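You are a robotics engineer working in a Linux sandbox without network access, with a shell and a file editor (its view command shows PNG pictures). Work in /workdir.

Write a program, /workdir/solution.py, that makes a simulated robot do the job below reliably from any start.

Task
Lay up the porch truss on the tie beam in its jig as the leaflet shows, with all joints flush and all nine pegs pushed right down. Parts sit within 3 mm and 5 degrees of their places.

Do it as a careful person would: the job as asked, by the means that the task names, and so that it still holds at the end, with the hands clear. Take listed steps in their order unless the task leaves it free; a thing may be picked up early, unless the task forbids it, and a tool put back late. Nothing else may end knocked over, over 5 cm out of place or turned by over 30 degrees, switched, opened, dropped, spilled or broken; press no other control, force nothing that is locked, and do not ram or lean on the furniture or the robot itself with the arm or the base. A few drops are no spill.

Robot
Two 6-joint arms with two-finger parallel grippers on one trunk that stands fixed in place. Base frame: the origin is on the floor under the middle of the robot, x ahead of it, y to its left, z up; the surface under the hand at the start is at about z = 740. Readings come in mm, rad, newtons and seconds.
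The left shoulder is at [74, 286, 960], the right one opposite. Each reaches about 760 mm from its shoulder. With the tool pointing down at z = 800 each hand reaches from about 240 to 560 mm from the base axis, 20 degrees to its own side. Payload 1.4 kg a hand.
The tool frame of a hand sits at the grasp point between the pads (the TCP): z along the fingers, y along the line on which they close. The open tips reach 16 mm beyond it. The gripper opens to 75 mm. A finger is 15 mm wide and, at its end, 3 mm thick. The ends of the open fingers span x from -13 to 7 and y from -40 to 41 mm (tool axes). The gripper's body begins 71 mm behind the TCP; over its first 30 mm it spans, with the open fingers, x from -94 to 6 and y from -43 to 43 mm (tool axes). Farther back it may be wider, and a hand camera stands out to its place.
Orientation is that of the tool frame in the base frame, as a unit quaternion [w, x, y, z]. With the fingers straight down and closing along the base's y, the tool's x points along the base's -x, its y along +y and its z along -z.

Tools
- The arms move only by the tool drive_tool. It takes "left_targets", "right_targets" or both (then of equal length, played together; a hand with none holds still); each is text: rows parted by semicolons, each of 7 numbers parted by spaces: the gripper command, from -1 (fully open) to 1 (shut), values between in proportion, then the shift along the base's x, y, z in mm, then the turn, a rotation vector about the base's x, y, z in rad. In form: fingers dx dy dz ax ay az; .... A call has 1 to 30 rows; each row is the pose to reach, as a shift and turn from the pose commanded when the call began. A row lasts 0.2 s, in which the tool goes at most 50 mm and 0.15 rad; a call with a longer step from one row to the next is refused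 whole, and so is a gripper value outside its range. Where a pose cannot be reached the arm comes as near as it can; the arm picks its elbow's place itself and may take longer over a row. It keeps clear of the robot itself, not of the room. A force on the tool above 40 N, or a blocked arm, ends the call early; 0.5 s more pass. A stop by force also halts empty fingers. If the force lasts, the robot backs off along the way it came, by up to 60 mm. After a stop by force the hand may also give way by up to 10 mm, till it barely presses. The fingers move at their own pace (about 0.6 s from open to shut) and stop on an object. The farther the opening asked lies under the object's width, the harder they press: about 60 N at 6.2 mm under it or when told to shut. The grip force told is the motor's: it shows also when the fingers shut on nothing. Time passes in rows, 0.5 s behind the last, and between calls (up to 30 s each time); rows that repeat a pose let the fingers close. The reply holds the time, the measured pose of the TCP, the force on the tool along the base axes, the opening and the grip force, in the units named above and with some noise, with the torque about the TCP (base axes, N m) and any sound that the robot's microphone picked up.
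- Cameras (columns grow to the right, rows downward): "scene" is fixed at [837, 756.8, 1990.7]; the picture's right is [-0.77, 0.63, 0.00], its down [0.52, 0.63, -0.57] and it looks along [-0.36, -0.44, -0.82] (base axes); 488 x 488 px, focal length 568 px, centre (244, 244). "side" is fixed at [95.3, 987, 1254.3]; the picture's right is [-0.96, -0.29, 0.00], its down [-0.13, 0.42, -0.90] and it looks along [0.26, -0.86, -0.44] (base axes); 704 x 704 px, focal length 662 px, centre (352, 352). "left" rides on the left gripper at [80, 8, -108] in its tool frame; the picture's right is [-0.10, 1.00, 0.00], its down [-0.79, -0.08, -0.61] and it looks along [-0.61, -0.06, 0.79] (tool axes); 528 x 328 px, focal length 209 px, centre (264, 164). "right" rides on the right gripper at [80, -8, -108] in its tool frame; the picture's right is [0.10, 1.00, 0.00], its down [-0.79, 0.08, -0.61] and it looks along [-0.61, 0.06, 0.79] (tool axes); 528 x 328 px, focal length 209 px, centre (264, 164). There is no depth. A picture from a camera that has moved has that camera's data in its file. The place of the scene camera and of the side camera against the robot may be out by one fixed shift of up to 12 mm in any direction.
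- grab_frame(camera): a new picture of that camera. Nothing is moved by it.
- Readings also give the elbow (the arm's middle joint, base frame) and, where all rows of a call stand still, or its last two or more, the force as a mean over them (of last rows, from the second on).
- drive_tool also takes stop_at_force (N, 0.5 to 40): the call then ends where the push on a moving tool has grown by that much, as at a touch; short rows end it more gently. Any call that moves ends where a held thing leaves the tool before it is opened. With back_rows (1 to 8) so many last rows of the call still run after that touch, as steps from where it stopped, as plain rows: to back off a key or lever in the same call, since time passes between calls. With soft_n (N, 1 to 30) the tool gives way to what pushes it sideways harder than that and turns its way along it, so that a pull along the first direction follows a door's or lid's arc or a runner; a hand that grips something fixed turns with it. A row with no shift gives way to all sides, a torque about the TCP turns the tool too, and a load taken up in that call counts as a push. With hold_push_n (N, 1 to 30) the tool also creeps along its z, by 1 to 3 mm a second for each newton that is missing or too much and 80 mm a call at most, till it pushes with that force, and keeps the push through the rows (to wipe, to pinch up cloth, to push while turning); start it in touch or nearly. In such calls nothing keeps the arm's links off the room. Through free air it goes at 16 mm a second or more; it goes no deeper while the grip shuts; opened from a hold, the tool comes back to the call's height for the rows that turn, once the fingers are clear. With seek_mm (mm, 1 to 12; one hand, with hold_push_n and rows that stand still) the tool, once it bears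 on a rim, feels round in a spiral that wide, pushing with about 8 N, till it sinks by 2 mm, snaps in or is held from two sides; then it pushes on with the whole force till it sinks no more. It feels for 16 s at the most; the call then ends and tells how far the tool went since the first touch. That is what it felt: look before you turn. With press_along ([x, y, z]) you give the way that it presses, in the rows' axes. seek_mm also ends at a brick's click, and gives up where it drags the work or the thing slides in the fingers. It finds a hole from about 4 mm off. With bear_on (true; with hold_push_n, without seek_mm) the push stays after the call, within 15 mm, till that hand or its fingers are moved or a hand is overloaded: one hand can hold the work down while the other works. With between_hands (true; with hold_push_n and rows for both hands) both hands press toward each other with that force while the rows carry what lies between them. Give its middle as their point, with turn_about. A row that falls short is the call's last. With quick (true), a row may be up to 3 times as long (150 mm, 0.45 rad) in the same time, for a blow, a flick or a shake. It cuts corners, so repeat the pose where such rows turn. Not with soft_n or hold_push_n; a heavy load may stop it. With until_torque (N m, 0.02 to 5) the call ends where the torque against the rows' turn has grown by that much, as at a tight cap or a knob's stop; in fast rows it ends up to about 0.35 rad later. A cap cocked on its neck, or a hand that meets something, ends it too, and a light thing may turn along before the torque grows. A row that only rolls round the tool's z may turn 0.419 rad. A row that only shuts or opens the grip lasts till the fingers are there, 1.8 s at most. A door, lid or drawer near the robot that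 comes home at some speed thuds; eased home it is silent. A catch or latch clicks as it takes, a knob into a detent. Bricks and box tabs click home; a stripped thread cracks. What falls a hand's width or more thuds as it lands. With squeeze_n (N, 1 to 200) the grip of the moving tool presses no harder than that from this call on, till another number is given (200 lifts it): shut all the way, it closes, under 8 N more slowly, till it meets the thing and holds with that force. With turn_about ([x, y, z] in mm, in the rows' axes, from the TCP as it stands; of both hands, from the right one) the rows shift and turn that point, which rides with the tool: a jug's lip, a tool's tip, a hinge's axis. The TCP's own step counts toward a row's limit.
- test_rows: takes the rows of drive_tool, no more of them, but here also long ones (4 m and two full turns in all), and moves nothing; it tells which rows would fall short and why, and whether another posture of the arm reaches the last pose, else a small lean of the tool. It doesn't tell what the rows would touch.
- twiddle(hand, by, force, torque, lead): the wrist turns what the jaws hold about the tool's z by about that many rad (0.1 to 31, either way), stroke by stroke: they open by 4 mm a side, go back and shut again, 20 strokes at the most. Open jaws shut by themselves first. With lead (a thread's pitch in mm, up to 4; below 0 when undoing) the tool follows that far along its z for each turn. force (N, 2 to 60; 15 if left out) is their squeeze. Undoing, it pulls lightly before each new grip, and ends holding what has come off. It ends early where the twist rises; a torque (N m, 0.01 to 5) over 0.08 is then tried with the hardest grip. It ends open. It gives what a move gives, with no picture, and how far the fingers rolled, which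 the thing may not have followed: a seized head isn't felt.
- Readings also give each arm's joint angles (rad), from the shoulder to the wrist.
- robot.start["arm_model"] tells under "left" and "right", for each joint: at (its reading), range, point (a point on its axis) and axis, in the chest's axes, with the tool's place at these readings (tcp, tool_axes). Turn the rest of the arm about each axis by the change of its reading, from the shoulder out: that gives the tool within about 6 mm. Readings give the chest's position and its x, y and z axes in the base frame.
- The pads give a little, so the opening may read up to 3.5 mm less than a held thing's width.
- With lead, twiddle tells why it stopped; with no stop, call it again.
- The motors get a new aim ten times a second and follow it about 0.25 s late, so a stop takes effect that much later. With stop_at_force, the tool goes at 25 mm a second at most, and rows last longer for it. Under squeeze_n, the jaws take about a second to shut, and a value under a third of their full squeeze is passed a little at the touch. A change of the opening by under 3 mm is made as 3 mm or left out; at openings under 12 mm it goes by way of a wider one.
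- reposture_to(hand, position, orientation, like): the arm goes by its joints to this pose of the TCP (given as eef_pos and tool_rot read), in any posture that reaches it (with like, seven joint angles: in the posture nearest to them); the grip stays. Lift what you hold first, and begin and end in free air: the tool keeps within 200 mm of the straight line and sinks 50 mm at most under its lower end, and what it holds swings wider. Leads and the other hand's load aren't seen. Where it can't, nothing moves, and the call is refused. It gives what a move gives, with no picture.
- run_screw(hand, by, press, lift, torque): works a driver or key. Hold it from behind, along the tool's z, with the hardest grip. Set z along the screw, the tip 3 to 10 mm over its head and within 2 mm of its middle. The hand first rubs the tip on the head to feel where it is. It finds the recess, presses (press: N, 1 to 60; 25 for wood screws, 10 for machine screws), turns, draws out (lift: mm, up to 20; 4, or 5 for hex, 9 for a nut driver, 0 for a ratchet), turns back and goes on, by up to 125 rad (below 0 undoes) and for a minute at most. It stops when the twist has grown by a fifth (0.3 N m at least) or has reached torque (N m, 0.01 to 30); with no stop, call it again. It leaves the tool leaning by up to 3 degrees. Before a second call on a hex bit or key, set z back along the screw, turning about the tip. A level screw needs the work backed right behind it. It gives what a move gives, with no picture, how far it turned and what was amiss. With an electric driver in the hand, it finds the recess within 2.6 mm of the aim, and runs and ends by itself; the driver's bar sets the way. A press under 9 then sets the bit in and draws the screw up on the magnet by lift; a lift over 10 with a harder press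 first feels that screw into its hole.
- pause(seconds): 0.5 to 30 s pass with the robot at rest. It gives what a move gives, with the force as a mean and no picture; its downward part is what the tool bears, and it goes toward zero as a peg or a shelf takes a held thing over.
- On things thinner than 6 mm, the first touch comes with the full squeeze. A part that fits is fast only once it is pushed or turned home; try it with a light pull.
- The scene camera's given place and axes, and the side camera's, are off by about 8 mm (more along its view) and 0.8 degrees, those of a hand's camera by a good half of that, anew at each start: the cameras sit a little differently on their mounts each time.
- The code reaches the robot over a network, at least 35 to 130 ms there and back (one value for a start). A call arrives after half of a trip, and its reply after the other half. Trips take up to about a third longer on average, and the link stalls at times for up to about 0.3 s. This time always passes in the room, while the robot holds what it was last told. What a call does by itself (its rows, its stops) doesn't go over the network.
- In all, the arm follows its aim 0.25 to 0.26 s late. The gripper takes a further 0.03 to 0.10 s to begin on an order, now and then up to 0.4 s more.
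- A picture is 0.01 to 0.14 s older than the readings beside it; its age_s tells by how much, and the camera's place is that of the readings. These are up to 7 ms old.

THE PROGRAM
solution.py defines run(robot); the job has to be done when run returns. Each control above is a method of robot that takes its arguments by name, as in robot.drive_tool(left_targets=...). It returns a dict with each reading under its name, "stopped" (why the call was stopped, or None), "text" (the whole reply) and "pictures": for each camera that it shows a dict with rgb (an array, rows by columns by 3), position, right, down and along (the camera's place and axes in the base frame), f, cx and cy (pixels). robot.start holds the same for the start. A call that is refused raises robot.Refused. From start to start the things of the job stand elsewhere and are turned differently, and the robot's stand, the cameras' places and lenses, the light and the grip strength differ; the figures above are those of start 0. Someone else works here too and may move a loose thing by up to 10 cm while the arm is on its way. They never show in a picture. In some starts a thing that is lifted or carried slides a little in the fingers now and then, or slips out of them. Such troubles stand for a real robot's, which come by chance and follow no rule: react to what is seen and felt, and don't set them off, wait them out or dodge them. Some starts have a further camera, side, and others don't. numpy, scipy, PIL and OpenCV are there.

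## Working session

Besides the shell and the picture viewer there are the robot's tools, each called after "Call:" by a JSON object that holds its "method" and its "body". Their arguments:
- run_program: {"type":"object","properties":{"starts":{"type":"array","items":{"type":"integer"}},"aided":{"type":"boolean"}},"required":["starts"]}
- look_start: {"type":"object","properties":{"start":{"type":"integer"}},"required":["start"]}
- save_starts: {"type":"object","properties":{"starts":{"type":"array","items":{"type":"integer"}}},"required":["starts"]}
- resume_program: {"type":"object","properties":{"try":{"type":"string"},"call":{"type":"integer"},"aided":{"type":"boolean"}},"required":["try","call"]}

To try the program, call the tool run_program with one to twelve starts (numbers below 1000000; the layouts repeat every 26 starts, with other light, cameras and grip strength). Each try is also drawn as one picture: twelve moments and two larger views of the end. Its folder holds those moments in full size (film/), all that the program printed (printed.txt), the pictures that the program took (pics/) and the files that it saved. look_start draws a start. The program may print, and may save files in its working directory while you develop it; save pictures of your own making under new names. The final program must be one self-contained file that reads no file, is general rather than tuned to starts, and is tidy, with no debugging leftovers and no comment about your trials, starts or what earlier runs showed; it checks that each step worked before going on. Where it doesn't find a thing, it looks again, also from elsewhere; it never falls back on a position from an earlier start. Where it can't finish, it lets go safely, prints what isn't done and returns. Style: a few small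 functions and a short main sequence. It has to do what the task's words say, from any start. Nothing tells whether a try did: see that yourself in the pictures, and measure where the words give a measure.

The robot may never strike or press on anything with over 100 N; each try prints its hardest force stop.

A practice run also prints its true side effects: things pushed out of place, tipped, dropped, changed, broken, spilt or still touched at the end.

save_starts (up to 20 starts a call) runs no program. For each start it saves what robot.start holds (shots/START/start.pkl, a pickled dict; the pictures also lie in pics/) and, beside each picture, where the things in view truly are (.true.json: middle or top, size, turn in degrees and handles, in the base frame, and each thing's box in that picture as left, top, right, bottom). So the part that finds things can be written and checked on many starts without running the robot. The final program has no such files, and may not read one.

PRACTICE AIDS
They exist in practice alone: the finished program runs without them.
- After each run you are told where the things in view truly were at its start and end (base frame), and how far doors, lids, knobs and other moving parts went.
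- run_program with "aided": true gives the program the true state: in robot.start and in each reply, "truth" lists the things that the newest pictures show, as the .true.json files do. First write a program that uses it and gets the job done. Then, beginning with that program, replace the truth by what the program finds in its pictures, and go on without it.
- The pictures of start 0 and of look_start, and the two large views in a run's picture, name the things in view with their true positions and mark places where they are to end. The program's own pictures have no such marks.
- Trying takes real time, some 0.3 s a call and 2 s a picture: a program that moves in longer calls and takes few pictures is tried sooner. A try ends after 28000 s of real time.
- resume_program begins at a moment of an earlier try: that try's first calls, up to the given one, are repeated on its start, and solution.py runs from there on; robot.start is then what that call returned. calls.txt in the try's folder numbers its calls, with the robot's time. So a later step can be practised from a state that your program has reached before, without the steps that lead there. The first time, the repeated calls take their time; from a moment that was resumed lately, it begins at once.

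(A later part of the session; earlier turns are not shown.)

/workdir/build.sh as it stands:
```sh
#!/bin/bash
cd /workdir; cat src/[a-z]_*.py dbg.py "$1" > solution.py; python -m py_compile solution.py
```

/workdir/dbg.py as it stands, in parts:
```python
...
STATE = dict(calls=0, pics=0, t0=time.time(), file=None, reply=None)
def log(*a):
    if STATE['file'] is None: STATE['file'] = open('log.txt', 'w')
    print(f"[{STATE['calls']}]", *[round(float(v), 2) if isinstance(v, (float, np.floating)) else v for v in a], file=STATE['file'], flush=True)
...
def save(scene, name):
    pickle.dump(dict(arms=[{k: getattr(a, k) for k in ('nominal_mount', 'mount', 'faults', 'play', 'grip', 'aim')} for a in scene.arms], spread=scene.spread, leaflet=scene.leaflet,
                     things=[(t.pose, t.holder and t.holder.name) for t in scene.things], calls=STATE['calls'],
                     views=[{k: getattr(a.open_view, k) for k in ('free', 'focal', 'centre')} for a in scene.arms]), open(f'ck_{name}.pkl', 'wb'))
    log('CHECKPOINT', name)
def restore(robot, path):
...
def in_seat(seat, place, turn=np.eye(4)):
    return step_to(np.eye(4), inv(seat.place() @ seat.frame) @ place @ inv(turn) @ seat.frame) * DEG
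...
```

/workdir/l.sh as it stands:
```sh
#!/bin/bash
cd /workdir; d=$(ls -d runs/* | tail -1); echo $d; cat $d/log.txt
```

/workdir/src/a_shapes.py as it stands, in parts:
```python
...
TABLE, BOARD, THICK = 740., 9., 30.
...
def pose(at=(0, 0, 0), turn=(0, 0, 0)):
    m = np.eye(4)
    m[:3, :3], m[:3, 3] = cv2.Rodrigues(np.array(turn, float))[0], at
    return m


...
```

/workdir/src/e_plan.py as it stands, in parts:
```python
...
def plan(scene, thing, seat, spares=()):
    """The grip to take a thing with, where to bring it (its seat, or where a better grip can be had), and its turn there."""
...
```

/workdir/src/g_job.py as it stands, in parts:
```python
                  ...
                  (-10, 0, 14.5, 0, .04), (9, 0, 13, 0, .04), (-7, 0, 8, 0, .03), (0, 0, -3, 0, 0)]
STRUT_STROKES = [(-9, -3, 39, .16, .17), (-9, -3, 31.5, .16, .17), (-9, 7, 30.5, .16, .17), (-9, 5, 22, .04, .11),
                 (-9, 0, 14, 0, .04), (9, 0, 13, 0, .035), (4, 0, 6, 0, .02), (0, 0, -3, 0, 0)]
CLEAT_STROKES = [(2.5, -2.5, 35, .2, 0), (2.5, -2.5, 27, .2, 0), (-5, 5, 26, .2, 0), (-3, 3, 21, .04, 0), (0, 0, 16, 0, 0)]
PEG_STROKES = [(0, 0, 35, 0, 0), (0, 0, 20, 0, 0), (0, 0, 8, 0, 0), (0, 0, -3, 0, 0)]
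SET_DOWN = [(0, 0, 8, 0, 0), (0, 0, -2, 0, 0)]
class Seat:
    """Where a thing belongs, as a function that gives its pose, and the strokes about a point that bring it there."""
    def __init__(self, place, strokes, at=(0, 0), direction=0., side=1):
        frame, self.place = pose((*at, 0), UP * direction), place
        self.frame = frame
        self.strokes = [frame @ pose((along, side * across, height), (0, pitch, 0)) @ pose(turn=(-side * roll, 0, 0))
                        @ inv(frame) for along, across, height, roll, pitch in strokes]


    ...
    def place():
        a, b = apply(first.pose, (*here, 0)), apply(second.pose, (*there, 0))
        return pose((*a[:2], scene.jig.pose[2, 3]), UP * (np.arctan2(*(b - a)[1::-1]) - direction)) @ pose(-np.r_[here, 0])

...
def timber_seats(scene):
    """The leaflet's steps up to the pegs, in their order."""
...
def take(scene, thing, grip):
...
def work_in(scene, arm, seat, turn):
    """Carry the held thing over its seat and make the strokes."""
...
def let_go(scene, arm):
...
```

```bash
cd /workdir && ./l.sh
```

```text
runs/013_start1
[95] left rafter left 0 0 True
[97]   off [-2.01 -2.6  46.25  0.19  0.47  0.6 ]
[99]   off [ 0.41 -0.98 32.23 -0.11 -0.2  -0.3 ]
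[101]   off [ 0.96  0.13  1.34 -0.14 -0.28 -0.33]
[102] closed 37.6 38
[106]   off [ 1.42 -0.12 27.19 -0.83  0.58  0.02]
[108]   off [ 0.27 -0.44 12.69  0.03  0.11  0.37]
[110]   off [-0.14 -0.13  5.28  0.01  0.08  0.41]
[112]   off [-0.19  0.13 -0.2   0.23 -0.15  0.25]
[114]    want -10.0   3.0  27.0   9.2   2.7  -0.2 | read -10.8   2.8  28.4   9.4   2.6  -0.0 | F   0.0  -0.4  -0.3 | seen -11.6   2.9  28.8   9.3   2.9  -0.1 s0.83 post0.56 pic8
[116]    want -10.0  -7.0  26.0   9.2   2.7  -0.2 | read -10.2  -1.6  27.1  10.7   2.5   0.0 | F   2.5   2.8   1.4 | seen -11.0   0.2  27.3  10.9   2.8   0.1 s0.83 post0.15 pic9
[118]    want -10.0  -5.0  20.0   2.3   2.7  -0.1 | read -10.5  -1.3  21.5   3.9   2.6   0.1 | F  -1.0   2.0   0.9 | seen -11.0   0.3  22.5   4.1   3.2  -0.1 s0.83 post0.15 pic10
[120]    want -10.0  -0.0  14.5   0.0   2.3  -0.0 | read -11.1  -0.5  17.4   0.5   2.6   0.3 | F  -4.6   2.0   1.4 | seen -11.6   0.3  19.1   0.4   3.4  -0.2 s0.83 post0.32 pic11
[122]    want   9.0   0.0  13.0   0.0   2.3  -0.0 | read   3.3  -0.8  18.1  -0.0   3.5   0.2 | F  -6.3   5.2   0.5 | seen   1.7   0.3  15.0   0.0   2.7  -0.2 s0.85 post0.03 pic12
[124]    want  -7.0   0.0   8.0  -0.0   1.7  -0.0 | read  -0.9  -0.0   3.4   0.5   0.6   0.4 | F   6.4  -5.0  -1.1 | seen  -0.4   0.4   0.8   0.5   0.3  -0.2 s0.88 post0.05 pic13
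[126]    want   0.0  -0.0  -3.0   0.0   0.0   0.0 | read   0.1  -0.3   0.8   0.4   0.2   0.3 | F   0.9  -1.0   5.3 | seen  -0.4   0.4   0.7   0.5   0.2  -0.2 s0.89 post0.04 pic14
[129] ENDS [-0.84  0.68  1.13  0.31  0.36 -0.05]
[129] CHECKPOINT 1
[129] right rafter right 0 0 True
[134]   off [-1.54 -1.59 45.03 -0.35  0.71 -1.29]
[136]   off [-0.58 -0.24 28.9   0.23 -0.22  0.16]
[138]   off [-0.27 -0.24 -0.04  0.22 -0.24  0.25]
[139] closed 37.7 38
[143]   off [ 1.87  3.28 25.54  1.14 -0.03  0.64]
[145]   off [-0.35 -0.31 11.82 -0.18  0.1  -0.19]
[147]   off [ 0.19  0.1   5.67 -0.05 -0.08 -0.19]
[149]   off [ 0.69  0.28 -0.19 -0.02 -0.05 -0.16]
[151]    want -10.0  -3.0  27.0  -9.2   2.7   0.2 | read -10.6  -3.2  27.1  -9.3   2.8   0.2 | F  -0.4   0.1   0.7 | seen -10.8  -2.9  27.1  -9.0   2.7   0.2 s0.83 post-0.33 pic24
[153]    want -10.0   7.0  26.0  -9.2   2.7   0.2 | read -10.0   0.8  26.0 -10.4   2.8   0.3 | F   4.6  -0.3  -0.1 | seen -10.5  -0.5  26.3 -10.4   2.8  -0.1 s0.83 post-0.05 pic25
[155]    want -10.0   5.0  20.0  -2.3   2.7   0.1 | read -10.6   1.0  19.7  -3.5   2.6   0.1 | F  -4.3  -2.0  -1.1 | seen -10.3  -0.4  19.9  -3.6   2.6   0.2 s0.84 post-0.22 pic26
[157]    want -10.0   0.0  14.5  -0.0   2.3   0.0 | read -11.3  -0.3  15.4  -0.6   2.3   0.0 | F  -2.9  -0.7   1.8 | seen -11.3  -0.3  16.6  -0.5   2.5   0.1 s0.79 post-0.25 pic27
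[159]    want   9.0   0.0  13.0  -0.0   2.3   0.0 | read   3.2   0.7  15.8   0.2   3.1   0.3 | F  -5.3  -4.2   1.7 | seen   1.6  -0.2  14.4   0.3   2.3   0.1 s0.78 post0.06 pic28
[161]    want  -7.0  -0.0   8.0  -0.0   1.7   0.0 | read  -1.7  -0.5   4.0  -0.3   0.6  -0.1 | F   6.2   6.1   0.5 | seen  -1.4  -0.6   2.7  -0.2   0.3  -0.0 s0.85 post-0.05 pic29
[163]    want  -0.0  -0.0  -3.0   0.0   0.0   0.0 | read  -0.3  -0.5  -2.2  -0.3  -0.3  -0.1 | F   7.3   3.0   5.7 | seen  -1.2  -0.5  -2.3  -0.1  -0.4   0.0 s0.83 post0.00 pic30
[166] ENDS [-0.45 -0.59 -1.76 -0.03 -0.24 -0.01]
[166] CHECKPOINT 2
[166] real seconds 136.3
```

```bash
cd /workdir && cat > x3.py <<'E'
def experiment(robot):
    scene = restore(robot, '/workdir/runs/013_start1/ck_2.pkl'); STATE['peek'] = 1
    for k, (thing, seat) in list(enumerate(timber_seats(scene)))[3:]:
        for _ in range(3):
            grip, relay, turn = plan(scene, thing, seat); arm = grip.arm; log(thing.name, arm.name, grip.width, grip.lean, grip.roll, relay is None or relay[:3, 3])
            take(scene, thing, grip)
            st = seat if relay is None else Seat(lambda: relay, SET_DOWN)
            work_in(scene, arm, st, turn)
            let_go(scene, arm); log('ENDS', in_seat(st, thing.pose))
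            if relay is None: break
        save(scene, f'{k}')
E
./build.sh x3.py
```

```text
(no output)
```

Call:
{"method": "resume_program", "body": {"try": "013_start1", "call": 166}}

```text
start 1: the program ran to its end; ended at 441 s after 156 calls; force stops 1, the hardest at 41 N; side effects: none; picture: runs/014_start1/film.png
truly, at the start (base frame, mm): wide king post middle [416.0, 464.0, 755.0], turned -30.0 degrees; long rafter middle [466.0, 144.0, 755.0], turned 135.0 degrees; long rafter middle [466.0, -265.0, 755.0], turned -135.0 degrees; red strut middle [322.0, -472.0, 755.0], turned 15.0 degrees; red strut middle [288.0, -570.0, 755.0], turned -171.0 degrees; dovetailed cleat middle [434.0, 254.0, 755.0], turned -59.0 degrees; dovetailed cleat middle [565.0, 238.0, 755.0], turned -122.0 degrees; short peg middle [524.0, -360.0, 775.0], turned -84.0 degrees; short peg middle [528.0, -396.0, 775.0], turned -84.0 degrees; short peg middle [531.0, -432.0, 775.0], turned -84.0 degrees; short peg middle [560.0, -357.0, 775.0], turned -84.0 degrees; short peg middle [563.0, -393.0, 775.0], turned -84.0 degrees; short peg middle [567.0, -428.0, 775.0], turned -84.0 degrees; short peg middle [596.0, -353.0, 775.0], turned -84.0 degrees; short peg middle [599.0, -389.0, 775.0], turned -84.0 degrees; short peg middle [603.0, -425.0, 775.0], turned -84.0 degrees
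truly, at the end (base frame, mm): wide king post middle [404.0, -61.0, 764.0], turned 0.0 degrees; long rafter middle [387.0, 67.0, 764.0], turned 135.0 degrees; long rafter middle [387.0, -188.0, 764.0], turned -135.0 degrees; red strut middle [389.0, -8.0, 781.0], turned 50.0 degrees; red strut middle [389.0, -113.0, 781.0], turned -50.0 degrees; dovetailed cleat middle [396.0, -215.0, 764.0], turned -137.0 degrees; dovetailed cleat middle [397.0, 94.0, 764.0], turned -45.0 degrees; short peg middle [524.0, -360.0, 775.0], turned -84.0 degrees; short peg middle [528.0, -396.0, 775.0], turned -84.0 degrees; short peg middle [531.0, -432.0, 775.0], turned -84.0 degrees; short peg middle [560.0, -357.0, 775.0], turned -84.0 degrees; short peg middle [563.0, -393.0, 775.0], turned -84.0 degrees; short peg middle [567.0, -428.0, 775.0], turned -84.0 degrees; short peg middle [596.0, -353.0, 775.0], turned -84.0 degrees; short peg middle [599.0, -389.0, 775.0], turned -84.0 degrees; short peg middle [603.0, -425.0, 775.0], turned -84.0 degrees
```

```bash
cd /workdir && ./l.sh
```

```text
runs/014_start1
[166] left strut right 30 0.15 0 True
[168]   off [-0.16 -2.13 46.84 -0.2   0.07 -0.39]
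[170]   off [-0.69 -1.34 31.64 -0.31 -0.43 -0.19]
[172]   off [ 0.05 -1.04 -0.    0.02 -0.08  0.15]
[173] closed 29.1 30
[178]   off [ 0.03 -3.45 24.03 -0.41  0.51  0.34]
[180]   off [-0.29  0.56 13.36  0.33 -0.04  0.07]
[182]   off [ 0.01  0.97  6.05  0.4  -0.06  0.06]
[184]   off [ 0.1   0.58 -0.33  0.07 -0.13 -0.13]
[186]    want  -9.0   3.0  31.5   9.1   9.7  -0.8 | read  -8.5   3.5  31.3   9.3   9.6  -0.8 | F  -3.4  -4.0   3.9 | seen  -9.0   2.8  31.8   9.4   9.9  -0.7 s0.83 post0.04 pic8
[188]    want  -9.0  -7.0  30.5   9.1   9.7  -0.8 | read  -8.7  -0.3  31.3  10.9   9.6  -0.2 | F  -1.0  -5.9   2.3 | seen  -8.9   2.0  31.7  11.4   9.9  -0.4 s0.85 post-0.04 pic9
[190]    want  -9.0  -5.0  22.0   2.3   6.3  -0.1 | read  -8.2   2.6  28.5   5.0   6.2  -0.7 | F  -3.6  -2.3  15.8 | seen  -9.4   1.7  31.2   5.3   7.1  -0.5 s0.82 post0.01 pic10
[192]    want  -9.0   0.0  14.0  -0.0   2.3   0.0 | read  -7.9   2.9  26.1   1.5   2.4  -0.6 | F  -6.0  -3.5  23.5 | seen  -8.7   2.6  30.2   1.7   3.1  -0.4 s0.86 post-0.07 pic11
[194]    want   9.0   0.0  13.0  -0.0   2.0   0.0 | read  -6.9   2.7  27.2   1.4   5.4  -0.5 | F  -1.1   0.6  21.9 | seen  -9.5   1.7  32.2   1.8   6.9  -0.1 s0.82 post0.06 pic12
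[196]    want   4.0  -0.0   6.0  -0.0   1.1   0.0 | read  -4.2   2.6  22.2   1.2   2.9  -0.2 | F  -2.9  -1.5  28.9 | seen  -8.6   0.5  28.5   1.1   5.4  -0.3 s0.81 post-0.33 pic13
[198]    want   0.0  -0.0  -3.0   0.0   0.0   0.0 | read  -2.7   2.7  16.6   1.4   0.6  -0.3 | F  -7.2  -2.5  34.7 | seen  -8.2   5.1  24.7   2.9   3.7   0.2 s0.81 post-0.10 pic14
[201] ENDS [-2.75  2.69 16.88  1.35  0.66 -0.26]
[201] CHECKPOINT 3
[201] right strut right 30 0.15 0 True
[205]   off [-0.06  1.11 46.58  0.54  0.14 -0.3 ]
[207]   off [ 0.74 -0.1  30.2  -0.13 -0.37 -0.31]
[209]   off [-0.07  0.45 -0.38 -0.08 -0.39  0.03]
[210] closed 29.1 30
[215]   off [ 0.25 -0.6  27.41  0.54  0.17 -0.32]
[217]   off [ 0.04 -0.16 11.82  0.26  0.32 -0.12]
[219]   off [ 0.05  0.38  5.02  0.2  -0.09  0.07]
[221]   off [ 0.08  0.49 -0.36  0.17 -0.01  0.24]
[223]    want  -9.0  -3.0  31.5  -9.1   9.7   0.8 | read  -9.7  -3.2  31.6  -9.1   9.7   1.0 | F  -3.3  -2.1   2.9 | seen  -9.1  -3.4  32.2  -9.1   9.9   1.0 s0.85 post0.19 pic24
[225]    want  -9.0   7.0  30.5  -9.1   9.7   0.8 | read -10.8  -2.2  31.7 -10.9  10.0   0.8 | F   3.3   2.7  -0.5 | seen  -9.5  -3.5  32.2 -10.9  10.2   0.9 s0.86 post0.23 pic25
[227]    want  -9.0   5.0  22.0  -2.3   6.3   0.1 | read -11.3  -1.2  29.7  -3.8   7.3   0.9 | F  -5.6   1.0  17.7 | seen  -9.6  -3.5  32.3  -4.1   7.6   1.3 s0.84 post0.28 pic26
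[229]    want  -9.0   0.0  14.0   0.0   2.3  -0.0 | read  -9.3  -0.6  24.3   0.0   2.8   0.4 | F  -7.5   1.5  24.5 | seen  -8.3  -3.1  33.8  -0.4   7.6   0.3 s0.68 post0.26 pic27
[231]    want   9.0  -0.0  13.0   0.0   2.0   0.0 | read  -5.4  -2.1  25.9  -0.4   5.7   1.2 | F   1.3  -3.1  23.9 | seen  -8.9  -3.0  33.3  -0.9   9.9   0.8 s0.84 post0.30 pic28
[233]    want   4.0   0.0   6.0   0.0   1.1  -0.0 | read  -8.2   0.8  21.4   0.6   5.1   0.7 | F  -5.7  -0.2  29.4 | seen  -9.2  -3.1  33.2  -0.6   9.7   0.8 s0.85 post1.43 pic29
[234] !! stopped in row 3 (right hand): the force on the tool passed its limit at 41 N (the readings are from after the stop); the commanded pose is now the measured one time_s: 315.7 left_eef_pos: [238.4, 544.8, 955.1] left_tool_rot: [-0.036, -0.432, 0.901, -0.029] left_ft_force: [0.4, -0.6, -0.2] left_torque: [-0.01, 0.0, 0.0] left_width: 59.6 left_grip_force: 0.1 l
[235]    want  -0.0   0.0  -3.0   0.0   0.0   0.0 | read  -7.9  -1.0  23.5   0.0   3.1   0.7 | F  -1.4   0.3  16.6 | seen  -8.7  -3.1  33.2  -0.6   9.7   0.7 s0.86 post0.25 pic30
[238] ENDS [-7.8  -1.28 23.53  0.04  2.95  0.58]
[238] CHECKPOINT 4
[238] cleat left 36.8 0 0 True
[243]   off [-0.04  1.24 47.17  0.44 -0.56  0.73]
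[245]   off [-0.31 -0.45 30.19  0.07 -0.02 -0.34]
[247]   off [-0.31 -0.29 -0.63  0.    0.09 -0.33]
[248] closed 36.0 36.8
[252]   off [ 0.13  1.96 24.27  0.29  0.88 -0.38]
[254]   off [-0.09  0.17 14.28  0.04  0.06  0.16]
[256]   off [-0.06  0.16  6.92 -0.02 -0.02  0.24]
[258]   off [-1.19  0.28 -2.1   0.12 -0.05  0.18]
[260]    want   2.5  -2.5  27.0 -11.5   0.0  -0.0 | read   2.2  -2.6  26.9 -11.4  -0.0   0.2 | F   0.4  -0.4   2.0 | seen   1.8  -2.4  27.1 -11.2  -0.2   0.3 s0.85 post0.50 pic40
[262]    want  -5.0   5.0  26.0 -11.5   0.0  -0.0 | read  -1.4  -1.5  24.8 -12.7  -0.7  -0.3 | F   5.4  -2.3  -0.6 | seen  -0.7  -1.4  24.6 -12.5  -1.1   0.0 s0.88 post0.52 pic41
[264]    want  -3.0   3.0  21.0  -2.3   0.0   0.0 | read  -1.2  -0.1  20.6  -3.0  -0.7  -0.2 | F  -3.5   3.3   0.8 | seen  -0.7  -0.7  20.3  -3.2  -1.0  -0.1 s0.84 post0.51 pic42
[266]    want  -0.0   0.0  16.0   0.0   0.0   0.0 | read  -0.5  -0.3  15.5  -0.2  -0.2  -0.1 | F  -4.0   2.4   0.9 | seen  -0.8  -0.7  15.3  -0.4  -0.4  -0.1 s0.89 post0.55 pic43
[269] ENDS [-0.38 -0.39 15.55 -0.11 -0.26 -0.05]
[269] CHECKPOINT 5
[269] cleat left 36.8 0 0 [276.     4.   779.05]
[271]   off [-2.03  0.4  46.18  0.31  0.05  0.38]
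[273]   off [ 1.3  -0.77 30.69  0.07 -0.3   0.18]
[275]   off [-0.05 -0.36  1.66  0.11  0.03  0.08]
[276] closed 35.9 36.8
[280]   off [ 2.31  1.44 25.45 -0.02  0.2   0.09]
[282]   off [-0.91 -0.06 11.96  0.02  0.25  0.05]
[284]   off [-0.85 -0.29  6.03  0.12  0.29  0.03]
[286]   off [-1.05  0.06  0.02  0.2   0.39  0.04]
[288]    want   0.0   0.0  -2.0   0.0   0.0   0.0 | read  -1.0  -0.2  -1.3   0.1   0.1  -0.1 | F   2.3  -3.9   5.2 | seen  -1.2  -0.1  -0.8   0.2   0.3   0.1 s0.91 post0.30 pic53
[291] ENDS [-0.97  0.33 -1.29  0.24  0.22  0.05]
[291] cleat right 36.8 0 0 True
[296]   off [ 0.71 -3.85 45.96 -0.29  0.42 -1.35]
[298]   off [-0.46  1.39 28.28  0.08  0.16  0.2 ]
[300]   off [-0.95  0.34 -0.51  0.19  0.28  0.11]
[301] closed 36.1 36.8
[305]   off [ 1.25  3.15 25.5   0.15  0.17  0.65]
[307]   off [ 0.53  0.5  12.65 -0.03  0.12 -0.06]
[309]   off [ 0.54 -0.7   4.72  0.03 -0.02 -0.21]
[311]   off [-0.05 -1.51 -0.24  0.14 -0.27 -0.26]
[313]    want   2.5  -2.5  27.0 -11.5  -0.0   0.0 | read   3.3  -2.9  27.4 -11.1  -0.1  -0.1 | F  -2.3  -0.4   1.0 | seen   3.8  -3.5  27.8 -11.2  -0.0  -0.1 s0.84 post-0.07 pic63
[315]    want  -5.0   5.0  26.0 -11.5  -0.0   0.0 | read  -2.5   2.5  26.5 -11.5  -0.5   0.3 | F  -3.9  -3.9   0.4 | seen  -0.5   1.5  26.4 -11.4  -0.5   0.1 s0.79 post-0.07 pic64
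[317]    want  -3.0   3.0  21.0  -2.3  -0.0   0.0 | read  -0.0   2.1  19.6  -2.7  -0.7  -0.1 | F   5.2   2.0  -0.9 | seen  -0.3   1.5  19.1  -2.9  -0.8  -0.2 s0.84 post0.01 pic65
[319]    want   0.0   0.0  16.0   0.0   0.0   0.0 | read   1.0   2.2  15.0   0.2  -0.3  -0.3 | F   3.7   2.5  -0.7 | seen   0.2   1.5  14.9   0.5  -0.2  -0.4 s0.80 post0.05 pic66
[322] ENDS [ 1.37  2.29 15.01  0.23 -0.2  -0.34]
[322] CHECKPOINT 6
[322] real seconds 343.62
```

```bash
cd /workdir && python - <<'E'
p='src/g_job.py';s=open(p).read()
s=s.replace("""        self.strokes = [frame @ pose((along, side * across, height), (0, pitch, 0)) @ pose(turn=(-side * roll, 0, 0))
                        @ inv(frame) for along, across, height, roll, pitch in strokes]""","""        self.strokes = [frame @ pose((along, side * across, THICK), (-side * roll, 0, 0))
                        @ pose((0, 0, height - THICK), (0, pitch, 0)) @ inv(frame)
                        for along, across, height, roll, pitch in strokes]""")
open(p,'w').write(s)
E
sed -i 's/\[3:\]/[3:5]/' x3.py && ./build.sh x3.py
```

```text
(no output)
```

Call:
{"method": "resume_program", "body": {"try": "013_start1", "call": 166}}

```text
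start 1: the program ran to its end; ended at 317 s after 72 calls; force stops 0; side effects: none; picture: runs/015_start1/film.png
truly, at the start (base frame, mm): wide king post middle [416.0, 464.0, 755.0], turned -30.0 degrees; long rafter middle [466.0, 144.0, 755.0], turned 135.0 degrees; long rafter middle [466.0, -265.0, 755.0], turned -135.0 degrees; red strut middle [322.0, -472.0, 755.0], turned 15.0 degrees; red strut middle [288.0, -570.0, 755.0], turned -171.0 degrees; dovetailed cleat middle [434.0, 254.0, 755.0], turned -59.0 degrees; dovetailed cleat middle [565.0, 238.0, 755.0], turned -122.0 degrees; short peg middle [524.0, -360.0, 775.0], turned -84.0 degrees; short peg middle [528.0, -396.0, 775.0], turned -84.0 degrees; short peg middle [531.0, -432.0, 775.0], turned -84.0 degrees; short peg middle [560.0, -357.0, 775.0], turned -84.0 degrees; short peg middle [563.0, -393.0, 775.0], turned -84.0 degrees; short peg middle [567.0, -428.0, 775.0], turned -84.0 degrees; short peg middle [596.0, -353.0, 775.0], turned -84.0 degrees; short peg middle [599.0, -389.0, 775.0], turned -84.0 degrees; short peg middle [603.0, -425.0, 775.0], turned -84.0 degrees
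truly, at the end (base frame, mm): wide king post middle [404.0, -60.0, 764.0], turned 0.0 degrees; long rafter middle [387.0, 67.0, 764.0], turned 135.0 degrees; long rafter middle [387.0, -188.0, 764.0], turned -135.0 degrees; red strut middle [387.0, -10.0, 774.0], turned 46.0 degrees; red strut middle [383.0, -108.0, 774.0], turned -46.0 degrees; dovetailed cleat middle [434.0, 254.0, 755.0], turned -59.0 degrees; dovetailed cleat middle [565.0, 238.0, 755.0], turned -122.0 degrees; short peg middle [524.0, -360.0, 775.0], turned -84.0 degrees; short peg middle [528.0, -396.0, 775.0], turned -84.0 degrees; short peg middle [531.0, -432.0, 775.0], turned -84.0 degrees; short peg middle [560.0, -357.0, 775.0], turned -84.0 degrees; short peg middle [563.0, -393.0, 775.0], turned -84.0 degrees; short peg middle [567.0, -428.0, 775.0], turned -84.0 degrees; short peg middle [596.0, -353.0, 775.0], turned -84.0 degrees; short peg middle [599.0, -389.0, 775.0], turned -84.0 degrees; short peg middle [603.0, -425.0, 775.0], turned -84.0 degrees
```

```bash
cd /workdir && ./l.sh
```

```text
runs/015_start1
[166] left strut right 30 0.15 0 True
[168]   off [ 0.41 -1.84 47.34 -0.38  0.12 -0.2 ]
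[170]   off [-0.12 -0.39 30.34 -0.25 -0.75  0.08]
[172]   off [-0.12 -0.71  0.12  0.09 -0.09  0.06]
[173] closed 29.1 30
[178]   off [-0.06 -2.93 24.66 -0.19  0.52  0.15]
[180]   off [-0.22  0.43 12.16  0.08  0.16 -0.08]
[182]   off [ 0.13  0.72  6.8   0.16  0.13 -0.02]
[184]   off [ 0.06  0.84 -0.2   0.16 -0.01 -0.05]
[186]    want  -9.0   2.8  31.5   9.1   9.7   0.8 | read  -8.5   2.0  31.3   9.2   9.9   0.6 | F  -1.5  -1.7   3.1 | seen  -8.7   1.0  31.6   9.2  10.0   0.9 s0.82 post0.09 pic8
[188]    want  -9.0  -7.1  30.5   9.1   9.7   0.8 | read  -8.4  -2.7  30.2  10.3   9.7   1.1 | F   2.3  -1.3   1.0 | seen  -8.4  -0.6  30.0  10.4   9.9   1.0 s0.85 post0.10 pic9
[190]    want  -9.0  -4.7  22.0   2.3   6.3   0.1 | read  -9.8  -1.1  21.5   3.8   6.7   0.3 | F  -2.9  -3.8   0.2 | seen  -9.8   0.0  21.7   3.8   6.9   0.2 s0.87 post0.07 pic10
[192]    want  -9.0   0.0  14.0   0.0   2.3   0.0 | read  -9.5   0.9  15.2   0.5   2.8  -0.0 | F  -1.1  -1.3   3.6 | seen -10.0   0.2  16.1   0.6   2.9   0.2 s0.82 post0.04 pic11
[194]    want   9.0   0.0  13.0   0.0   2.0  -0.0 | read  -5.9   0.8  16.2   0.6   5.1  -0.1 | F   5.7   4.5   3.9 | seen  -7.5   0.2  17.1   0.6   5.7   0.0 s0.83 post0.06 pic12
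[196]    want   4.0   0.0   6.0  -0.0   1.1  -0.0 | read  -6.2  -0.5  13.8   0.5   3.5   0.0 | F  -3.7  -3.6  13.6 | seen  -7.7  -0.1  16.4   0.6   4.1   0.1 s0.83 post0.07 pic13
[198]    want  -0.0   0.0  -3.0   0.0   0.0   0.0 | read  -5.1  -1.2  10.2   0.2   1.2   0.0 | F  -3.2  -4.0  23.4 | seen  -8.0  -0.4  15.7   0.1   3.5   0.1 s0.79 post0.11 pic14
[201] ENDS [-4.94 -0.83 10.37  0.12  1.17 -0.02]
[201] CHECKPOINT 3
[201] right strut right 30 0.15 0 True
[205]   off [-0.12  1.68 47.21  0.26 -0.03  0.13]
[207]   off [ 0.61  0.58 30.36 -0.13 -0.31  0.11]
[209]   off [ 0.03 -0.25 -0.85 -0.1  -0.33 -0.05]
[210] closed 29.1 30
[215]   off [-0.84 -2.24 26.37  0.57  0.44 -0.5 ]
[217]   off [ 0.15  0.37 12.44  0.33  0.16 -0.16]
[219]   off [ 0.07  0.55  5.17  0.21 -0.18  0.  ]
[221]   off [ 0.03  0.33  0.23 -0.05  0.01  0.22]
[223]    want  -9.0  -2.8  31.5  -9.1   9.7  -0.8 | read  -9.3  -3.1  32.1  -9.2   9.8  -0.4 | F  -0.3  -0.4   2.1 | seen  -9.2  -3.1  32.4  -9.1   9.8  -0.5 s0.79 post0.16 pic24
[225]    want  -9.0   7.1  30.5  -9.1   9.7  -0.8 | read -10.1   0.6  31.2 -10.4  10.2  -0.3 | F   4.0   2.9  -1.6 | seen  -8.7  -0.7  31.2 -10.3  10.1  -0.1 s0.83 post0.21 pic25
[227]    want  -9.0   4.7  22.0  -2.3   6.3  -0.1 | read -11.2   1.4  22.1  -3.3   6.8  -0.0 | F  -2.8   0.1   0.2 | seen -10.1  -0.1  23.0  -3.3   7.0   0.2 s0.80 post0.24 pic26
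[229]    want  -9.0   0.0  14.0  -0.0   2.3   0.0 | read -11.3   1.1  15.5   0.5   2.8  -0.1 | F  -4.9  -1.9   2.2 | seen -10.2  -0.4  16.3   0.5   3.3   0.3 s0.81 post0.25 pic27
[231]    want   9.0   0.0  13.0   0.0   2.0   0.0 | read  -0.6   0.3  15.5   0.1   4.1   0.2 | F   3.9   1.2   2.6 | seen  -2.0  -0.6  15.9   0.1   4.6   0.3 s0.81 post0.26 pic28
[233]    want   4.0   0.0   6.0   0.0   1.1   0.0 | read  -3.2   1.4  13.6   0.5   3.5  -0.2 | F  -5.8  -0.6  13.4 | seen  -2.0  -0.6  15.7   0.2   4.0   0.3 s0.81 post0.12 pic29
[235]    want   0.0   0.0  -3.0   0.0   0.0   0.0 | read  -1.8   2.5   8.0   0.6   0.7  -0.1 | F  -5.5   0.6  27.9 | seen  -2.2   0.9  15.8   0.3   6.6   0.3 s0.88 post0.10 pic30
[238] ENDS [-1.74  2.46  7.94  0.66  0.66 -0.23]
[238] CHECKPOINT 4
[238] real seconds 119.26
```

```bash
cd /workdir && python - <<'E'
p='src/g_job.py';s=open(p).read()
a=s.index("STRUT_STROKES");b=s.index("CLEAT_STROKES")
s=s[:a]+'''STRUT_STROKES = [(-9, -3, 39, .16, .17), (-9, -3, 31.5, .16, .17), (-9, 7, 30.5, .16, .17), (-9, 4, 24, .04, .11),
                 (-6, 0, 22, 0, .09), (4, 0, 21, 0, .08), (5, 0, 15.5, 0, .02), (3, 0, 8, 0, 0), (0, 0, -3, 0, 0)]
'''+s[b:]
open(p,'w').write(s)
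E
./build.sh x3.py
```

```text
(no output)
```

Call:
{"method": "resume_program", "body": {"try": "013_start1", "call": 166}}

```text
start 1: the program ran to its end; ended at 317 s after 75 calls; force stops 0; side effects: none; picture: runs/016_start1/film.png
truly, at the start (base frame, mm): wide king post middle [416.0, 464.0, 755.0], turned -30.0 degrees; long rafter middle [466.0, 144.0, 755.0], turned 135.0 degrees; long rafter middle [466.0, -265.0, 755.0], turned -135.0 degrees; red strut middle [322.0, -472.0, 755.0], turned 15.0 degrees; red strut middle [288.0, -570.0, 755.0], turned -171.0 degrees; dovetailed cleat middle [434.0, 254.0, 755.0], turned -59.0 degrees; dovetailed cleat middle [565.0, 238.0, 755.0], turned -122.0 degrees; short peg middle [524.0, -360.0, 775.0], turned -84.0 degrees; short peg middle [528.0, -396.0, 775.0], turned -84.0 degrees; short peg middle [531.0, -432.0, 775.0], turned -84.0 degrees; short peg middle [560.0, -357.0, 775.0], turned -84.0 degrees; short peg middle [563.0, -393.0, 775.0], turned -84.0 degrees; short peg middle [567.0, -428.0, 775.0], turned -84.0 degrees; short peg middle [596.0, -353.0, 775.0], turned -84.0 degrees; short peg middle [599.0, -389.0, 775.0], turned -84.0 degrees; short peg middle [603.0, -425.0, 775.0], turned -84.0 degrees
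truly, at the end (base frame, mm): wide king post middle [404.0, -60.0, 764.0], turned 0.0 degrees; long rafter middle [388.0, 66.0, 764.0], turned 135.0 degrees; long rafter middle [387.0, -188.0, 764.0], turned -135.0 degrees; red strut middle [383.0, -14.0, 764.0], turned 44.0 degrees; red strut middle [383.0, -107.0, 764.0], turned -46.0 degrees; dovetailed cleat middle [434.0, 254.0, 755.0], turned -59.0 degrees; dovetailed cleat middle [565.0, 238.0, 755.0], turned -122.0 degrees; short peg middle [524.0, -360.0, 775.0], turned -84.0 degrees; short peg middle [528.0, -396.0, 775.0], turned -84.0 degrees; short peg middle [531.0, -432.0, 775.0], turned -84.0 degrees; short peg middle [560.0, -357.0, 775.0], turned -84.0 degrees; short peg middle [563.0, -393.0, 775.0], turned -84.0 degrees; short peg middle [567.0, -428.0, 775.0], turned -84.0 degrees; short peg middle [596.0, -353.0, 775.0], turned -84.0 degrees; short peg middle [599.0, -389.0, 775.0], turned -84.0 degrees; short peg middle [603.0, -425.0, 775.0], turned -84.0 degrees
```

```bash
cd /workdir && ./l.sh | grep -v " off"
```

```text
runs/016_start1
[166] left strut right 30 0.15 0 True
[173] closed 29.1 30
[186]    want  -9.0   2.8  31.5   9.1   9.7   0.8 | read  -8.0   2.3  30.8   9.2   9.3   0.6 | F  -2.9  -0.9   4.8 | seen  -8.3   2.2  31.4   9.2   9.5   0.7 s0.88 post0.08 pic8
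[188]    want  -9.0  -7.1  30.5   9.1   9.7   0.8 | read  -8.1  -4.1  29.8  10.1   9.3   1.1 | F  -0.7  -4.2   0.3 | seen  -7.8  -0.4  29.8  10.2   9.4   0.7 s0.85 post-0.00 pic9
[190]    want  -9.0  -3.8  24.0   2.3   6.3   0.1 | read  -9.8  -1.5  22.4   3.1   6.3   0.1 | F  -0.5  -0.6  -0.2 | seen  -9.5   0.3  22.3   3.3   6.5   0.0 s0.84 post0.04 pic10
[192]    want  -6.0   0.0  22.0  -0.0   5.2   0.0 | read  -6.9  -0.5  20.1  -0.0   5.4  -0.1 | F  -5.1  -4.5   0.1 | seen  -7.1   0.4  20.4  -0.0   5.8  -0.3 s0.80 post0.06 pic11
[194]    want   4.0   0.0  21.0  -0.0   4.6   0.0 | read   0.0  -1.3  18.1   0.1   5.2  -0.1 | F   5.8   6.0  -0.5 | seen  -0.2   0.6  17.8   0.2   5.7  -0.5 s0.80 post0.26 pic12
[196]    want   5.0   0.0  15.5  -0.0   1.1   0.0 | read   1.5  -0.6  14.0  -0.0   1.9  -0.4 | F  -5.0  -4.1  -0.5 | seen   1.0   0.5  14.4  -0.1   2.4  -0.4 s0.80 post0.25 pic13
[198]    want   3.0  -0.0   8.0   0.0   0.0   0.0 | read   1.2  -1.5   6.3  -0.2   0.4  -0.1 | F  -2.6  -2.5  -0.4 | seen   0.9   0.2   6.5  -0.3   0.7  -0.3 s0.84 post0.21 pic14
[200]    want   0.0  -0.0  -3.0   0.0   0.0   0.0 | read   1.1  -1.3  -1.8  -0.3  -0.4  -0.1 | F  -5.3  -5.1   7.4 | seen   1.0   0.1  -0.5  -0.3  -0.1  -0.3 s0.83 post0.21 pic15
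[203] ENDS [ 0.25  0.87 -0.61 -0.41  0.11 -0.71]
[203] CHECKPOINT 3
[203] right strut right 30 0.15 0 True
[211] closed 29.1 30
[224]    want  -9.0  -2.8  31.5  -9.1   9.7  -0.8 | read  -9.4  -3.0  32.0  -9.2   9.9  -0.5 | F  -4.9  -3.4   3.3 | seen -10.2  -2.7  32.7  -9.2  10.2  -0.6 s0.78 post0.34 pic25
[226]    want  -9.0   7.1  30.5  -9.1   9.7  -0.8 | read  -9.9   0.8  30.9 -10.4  10.1  -0.8 | F   3.3   1.6  -1.4 | seen  -9.6   0.1  31.1 -10.4  10.3  -0.6 s0.82 post0.30 pic26
[228]    want  -9.0   3.8  24.0  -2.3   6.3  -0.1 | read -11.3   1.1  23.8  -3.2   6.4  -0.1 | F  -3.4  -1.9   0.2 | seen -11.0  -0.1  24.2  -3.2   6.7   0.1 s0.78 post0.31 pic27
[230]    want  -6.0  -0.0  22.0  -0.0   5.2   0.0 | read  -9.0  -0.3  21.9  -0.3   5.6   0.4 | F  -4.0  -2.7  -0.3 | seen -10.5  -0.5  22.3  -0.4   5.9   0.3 s0.76 post0.35 pic28
[232]    want   4.0  -0.0  21.0  -0.0   4.6   0.0 | read   1.4   0.2  19.5  -0.1   4.9   0.2 | F   4.0   1.8  -0.8 | seen  -0.4   0.3  19.2  -0.1   5.1   0.1 s0.81 post0.29 pic29
[234]    want   5.0   0.0  15.5  -0.0   1.1  -0.0 | read   1.0   0.6  16.0  -0.0   1.9  -0.2 | F   2.0   1.7   1.2 | seen   0.9  -0.2  15.7   0.0   2.3   0.2 s0.79 post0.19 pic30
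[236]    want   3.0   0.0   8.0   0.0   0.0   0.0 | read   0.4   1.0   8.4  -0.0   0.5  -0.3 | F  -1.6   0.2   2.1 | seen   0.5   0.0   8.7  -0.1   0.9   0.1 s0.84 post0.13 pic31
[238]    want  -0.0   0.0  -3.0   0.0   0.0   0.0 | read  -0.3   1.2  -1.2   0.0  -0.2  -0.2 | F  -4.4  -1.7   6.9 | seen   0.5   0.3  -1.4  -0.1  -0.4   0.0 s0.88 post0.19 pic32
[241] ENDS [ 0.18  0.3  -0.87  0.11 -0.11 -0.12]
[241] CHECKPOINT 4
[241] real seconds 108.06
```

```bash
cd /workdir && cat > x3.py <<'E'
def experiment(robot):
    scene = restore(robot, '/workdir/runs/016_start1/ck_4.pkl'); STATE['peek'] = 1
    holes = [(scene.rafters[0], 0, 230), (scene.rafters[1], 216, -14), (scene.struts[1], 66, -14), (scene.post, 0, 0)]
    seats = [Seat(lambda t=t, x=x, y=y: t.pose @ pose((x, y, 0)), PEG_STROKES) for t, x, y in holes]
    for k, (thing, seat) in enumerate(list(zip(scene.pegs, seats))[:3]):
        for _ in range(3):
            t0 = time.time(); spares = [s.place() for s in seats[k + 1:]]
            grip, relay, turn = plan(scene, thing, seat, spares); arm = grip.arm; log(thing.name, arm.name, grip.width, grip.lean, grip.roll, relay is None or relay[:3, 3], time.time() - t0)
            take(scene, thing, grip)
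            st = seat if relay is None else next(s for s, p in zip(seats[k + 1:], spares) if p is relay)
            work_in(scene, arm, st, turn)
            let_go(scene, arm); log('ENDS', in_seat(st, thing.pose, turn))
            if relay is None: break
        save(scene, f'p{k}')
E
./build.sh x3.py
```

```text
(no output)
```

Call:
{"method": "resume_program", "body": {"try": "016_start1", "call": 241}}

```text
start 1: the program ran to its end; ended at 323 s after 3 calls; force stops 0; side effects: none; picture: runs/017_start1/film.png
truly, at the start (base frame, mm): wide king post middle [416.0, 464.0, 755.0], turned -30.0 degrees; long rafter middle [466.0, 144.0, 755.0], turned 135.0 degrees; long rafter middle [466.0, -265.0, 755.0], turned -135.0 degrees; red strut middle [322.0, -472.0, 755.0], turned 15.0 degrees; red strut middle [288.0, -570.0, 755.0], turned -171.0 degrees; dovetailed cleat middle [434.0, 254.0, 755.0], turned -59.0 degrees; dovetailed cleat middle [565.0, 238.0, 755.0], turned -122.0 degrees; short peg middle [524.0, -360.0, 775.0], turned -84.0 degrees; short peg middle [528.0, -396.0, 775.0], turned -84.0 degrees; short peg middle [531.0, -432.0, 775.0], turned -84.0 degrees; short peg middle [560.0, -357.0, 775.0], turned -84.0 degrees; short peg middle [563.0, -393.0, 775.0], turned -84.0 degrees; short peg middle [567.0, -428.0, 775.0], turned -84.0 degrees; short peg middle [596.0, -353.0, 775.0], turned -84.0 degrees; short peg middle [599.0, -389.0, 775.0], turned -84.0 degrees; short peg middle [603.0, -425.0, 775.0], turned -84.0 degrees
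truly, at the end (base frame, mm): wide king post middle [404.0, -60.0, 764.0], turned 0.0 degrees; long rafter middle [387.0, 67.0, 764.0], turned 135.0 degrees; long rafter middle [387.0, -188.0, 764.0], turned -135.0 degrees; red strut middle [377.0, -406.0, 755.0], turned 15.0 degrees; red strut middle [288.0, -570.0, 755.0], turned -171.0 degrees; dovetailed cleat middle [434.0, 254.0, 755.0], turned -59.0 degrees; dovetailed cleat middle [565.0, 238.0, 755.0], turned -122.0 degrees; short peg middle [514.0, -222.0, 776.0], turned -62.0 degrees; short peg middle [527.0, -256.0, 775.0], turned -64.0 degrees; short peg middle [539.0, -290.0, 775.0], turned -68.0 degrees; short peg middle [547.0, -210.0, 775.0], turned -69.0 degrees; short peg middle [561.0, -243.0, 775.0], turned -70.0 degrees; short peg middle [573.0, -277.0, 775.0], turned -68.0 degrees; short peg middle [581.0, -196.0, 775.0], turned -71.0 degrees; short peg middle [595.0, -231.0, 775.0], turned -70.0 degrees; short peg middle [607.0, -265.0, 775.0], turned -70.0 degrees
ry: experiment(Spy(robot))
         ~~~~~~~~~~^^^^^^^^^^^^
  File "solution.py", line 1079, in experiment
    take(scene, thing, grip)
    ~~~~^^^^^^^^^^^^^^^^^^^^
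  File "solution.py", line 963, in take
    close_in(scene, arm, thing, lambda: thing.pose @ grip.tool, (28, 0))
    ~~~~~~~~^^^^^^^^^^^^^^^^^^^^^^^^^^^^^^^^^^^^^^^^^^^^^^^^^^^^^^^^^^^^
  File "solution.py", line 945, in close_in
    watch(scene, arm, thing)
    ~~~~~^^^^^^^^^^^^^^^^^^^
  File "solution.py", line 939, in watch
    raise Trouble(f'the {thing.name} is not where it was')
<run_path>.Trouble: the peg is not where it was
```

```bash
cd /workdir && ./l.sh
```

```text
runs/017_start1
[241] peg right 12 0.45 0 [281.11 -61.14 749.4 ] 0.89
[244] Traceback (most recent call last):
  File "solution.py", line 1068, in run
    try: experiment(Spy(robot))
         ~~~~~~~~~~^^^^^^^^^^^^
  File "solution.py", line 1079, in experiment
    take(scene, thing, grip)
    ~~~~^^^^^^^^^^^^^^^^^^^^
  File "solution.py", line 963, in take
    close_in(scene, arm, thing, lambda: thing.pose @ grip.tool, (28, 0))
    ~~~~~~~~^^^^^^^^^^^^^^^^^^^^^^^^^^^^^^^^^^^^^^^^^^^^^^^^^^^^^^^^^^^^
  File "solution.py", line 945, in close_in
    watch(scene, arm, thing)
    ~~~~~^^^^^^^^^^^^^^^^^^^
  File "solution.py", line 939, in watch
    raise Trouble(f'the {thing.name} is not where it was')
<run_path>.Trouble: the peg is not where it was

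[244] real seconds 63.84
```

View /workdir/runs/017_start1/film.png

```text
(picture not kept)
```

```bash
cd /workdir && wc -l runs/01[3-7]*/calls.txt; for r in 013 016 017; do sed -n '164,169p' runs/${r}_start1/calls.txt | tr '\n' ';'; echo; done; tail -5 runs/017_start1/calls.txt; ls runs/017_start1 runs/017_start1/film
```

```text
  166 runs/013_start1/calls.txt
  322 runs/014_start1/calls.txt
  238 runs/015_start1/calls.txt
  241 runs/016_start1/calls.txt
  244 runs/017_start1/calls.txt
 1211 total
164 233.0 s drive_tool;165 234.3 s drive_tool;166 234.4 s grab_frame;
164 233.0 s drive_tool;165 234.3 s drive_tool;166 234.4 s grab_frame;167 238.7 s drive_tool;168 238.7 s grab_frame;169 240.0 s drive_tool;
164 233.0 s drive_tool;165 234.3 s drive_tool;166 234.4 s grab_frame;167 238.7 s drive_tool;168 238.7 s grab_frame;169 240.0 s drive_tool;
240 313.2 s drive_tool
241 313.2 s grab_frame
242 319.8 s drive_tool
243 323.3 s drive_tool
244 323.4 s grab_frame
runs/017_start1:
calls.txt
film
film.png
log.txt
pics
printed.txt
solution.py
view000.pkl

runs/017_start1/film:
00_234s.png
01_248s.png
02_248s.png
03_261s.png
04_261s.png
05_277s.png
06_277s.png
07_293s.png
08_293s.png
09_310s.png
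10_310s.png
11_323s.png
```

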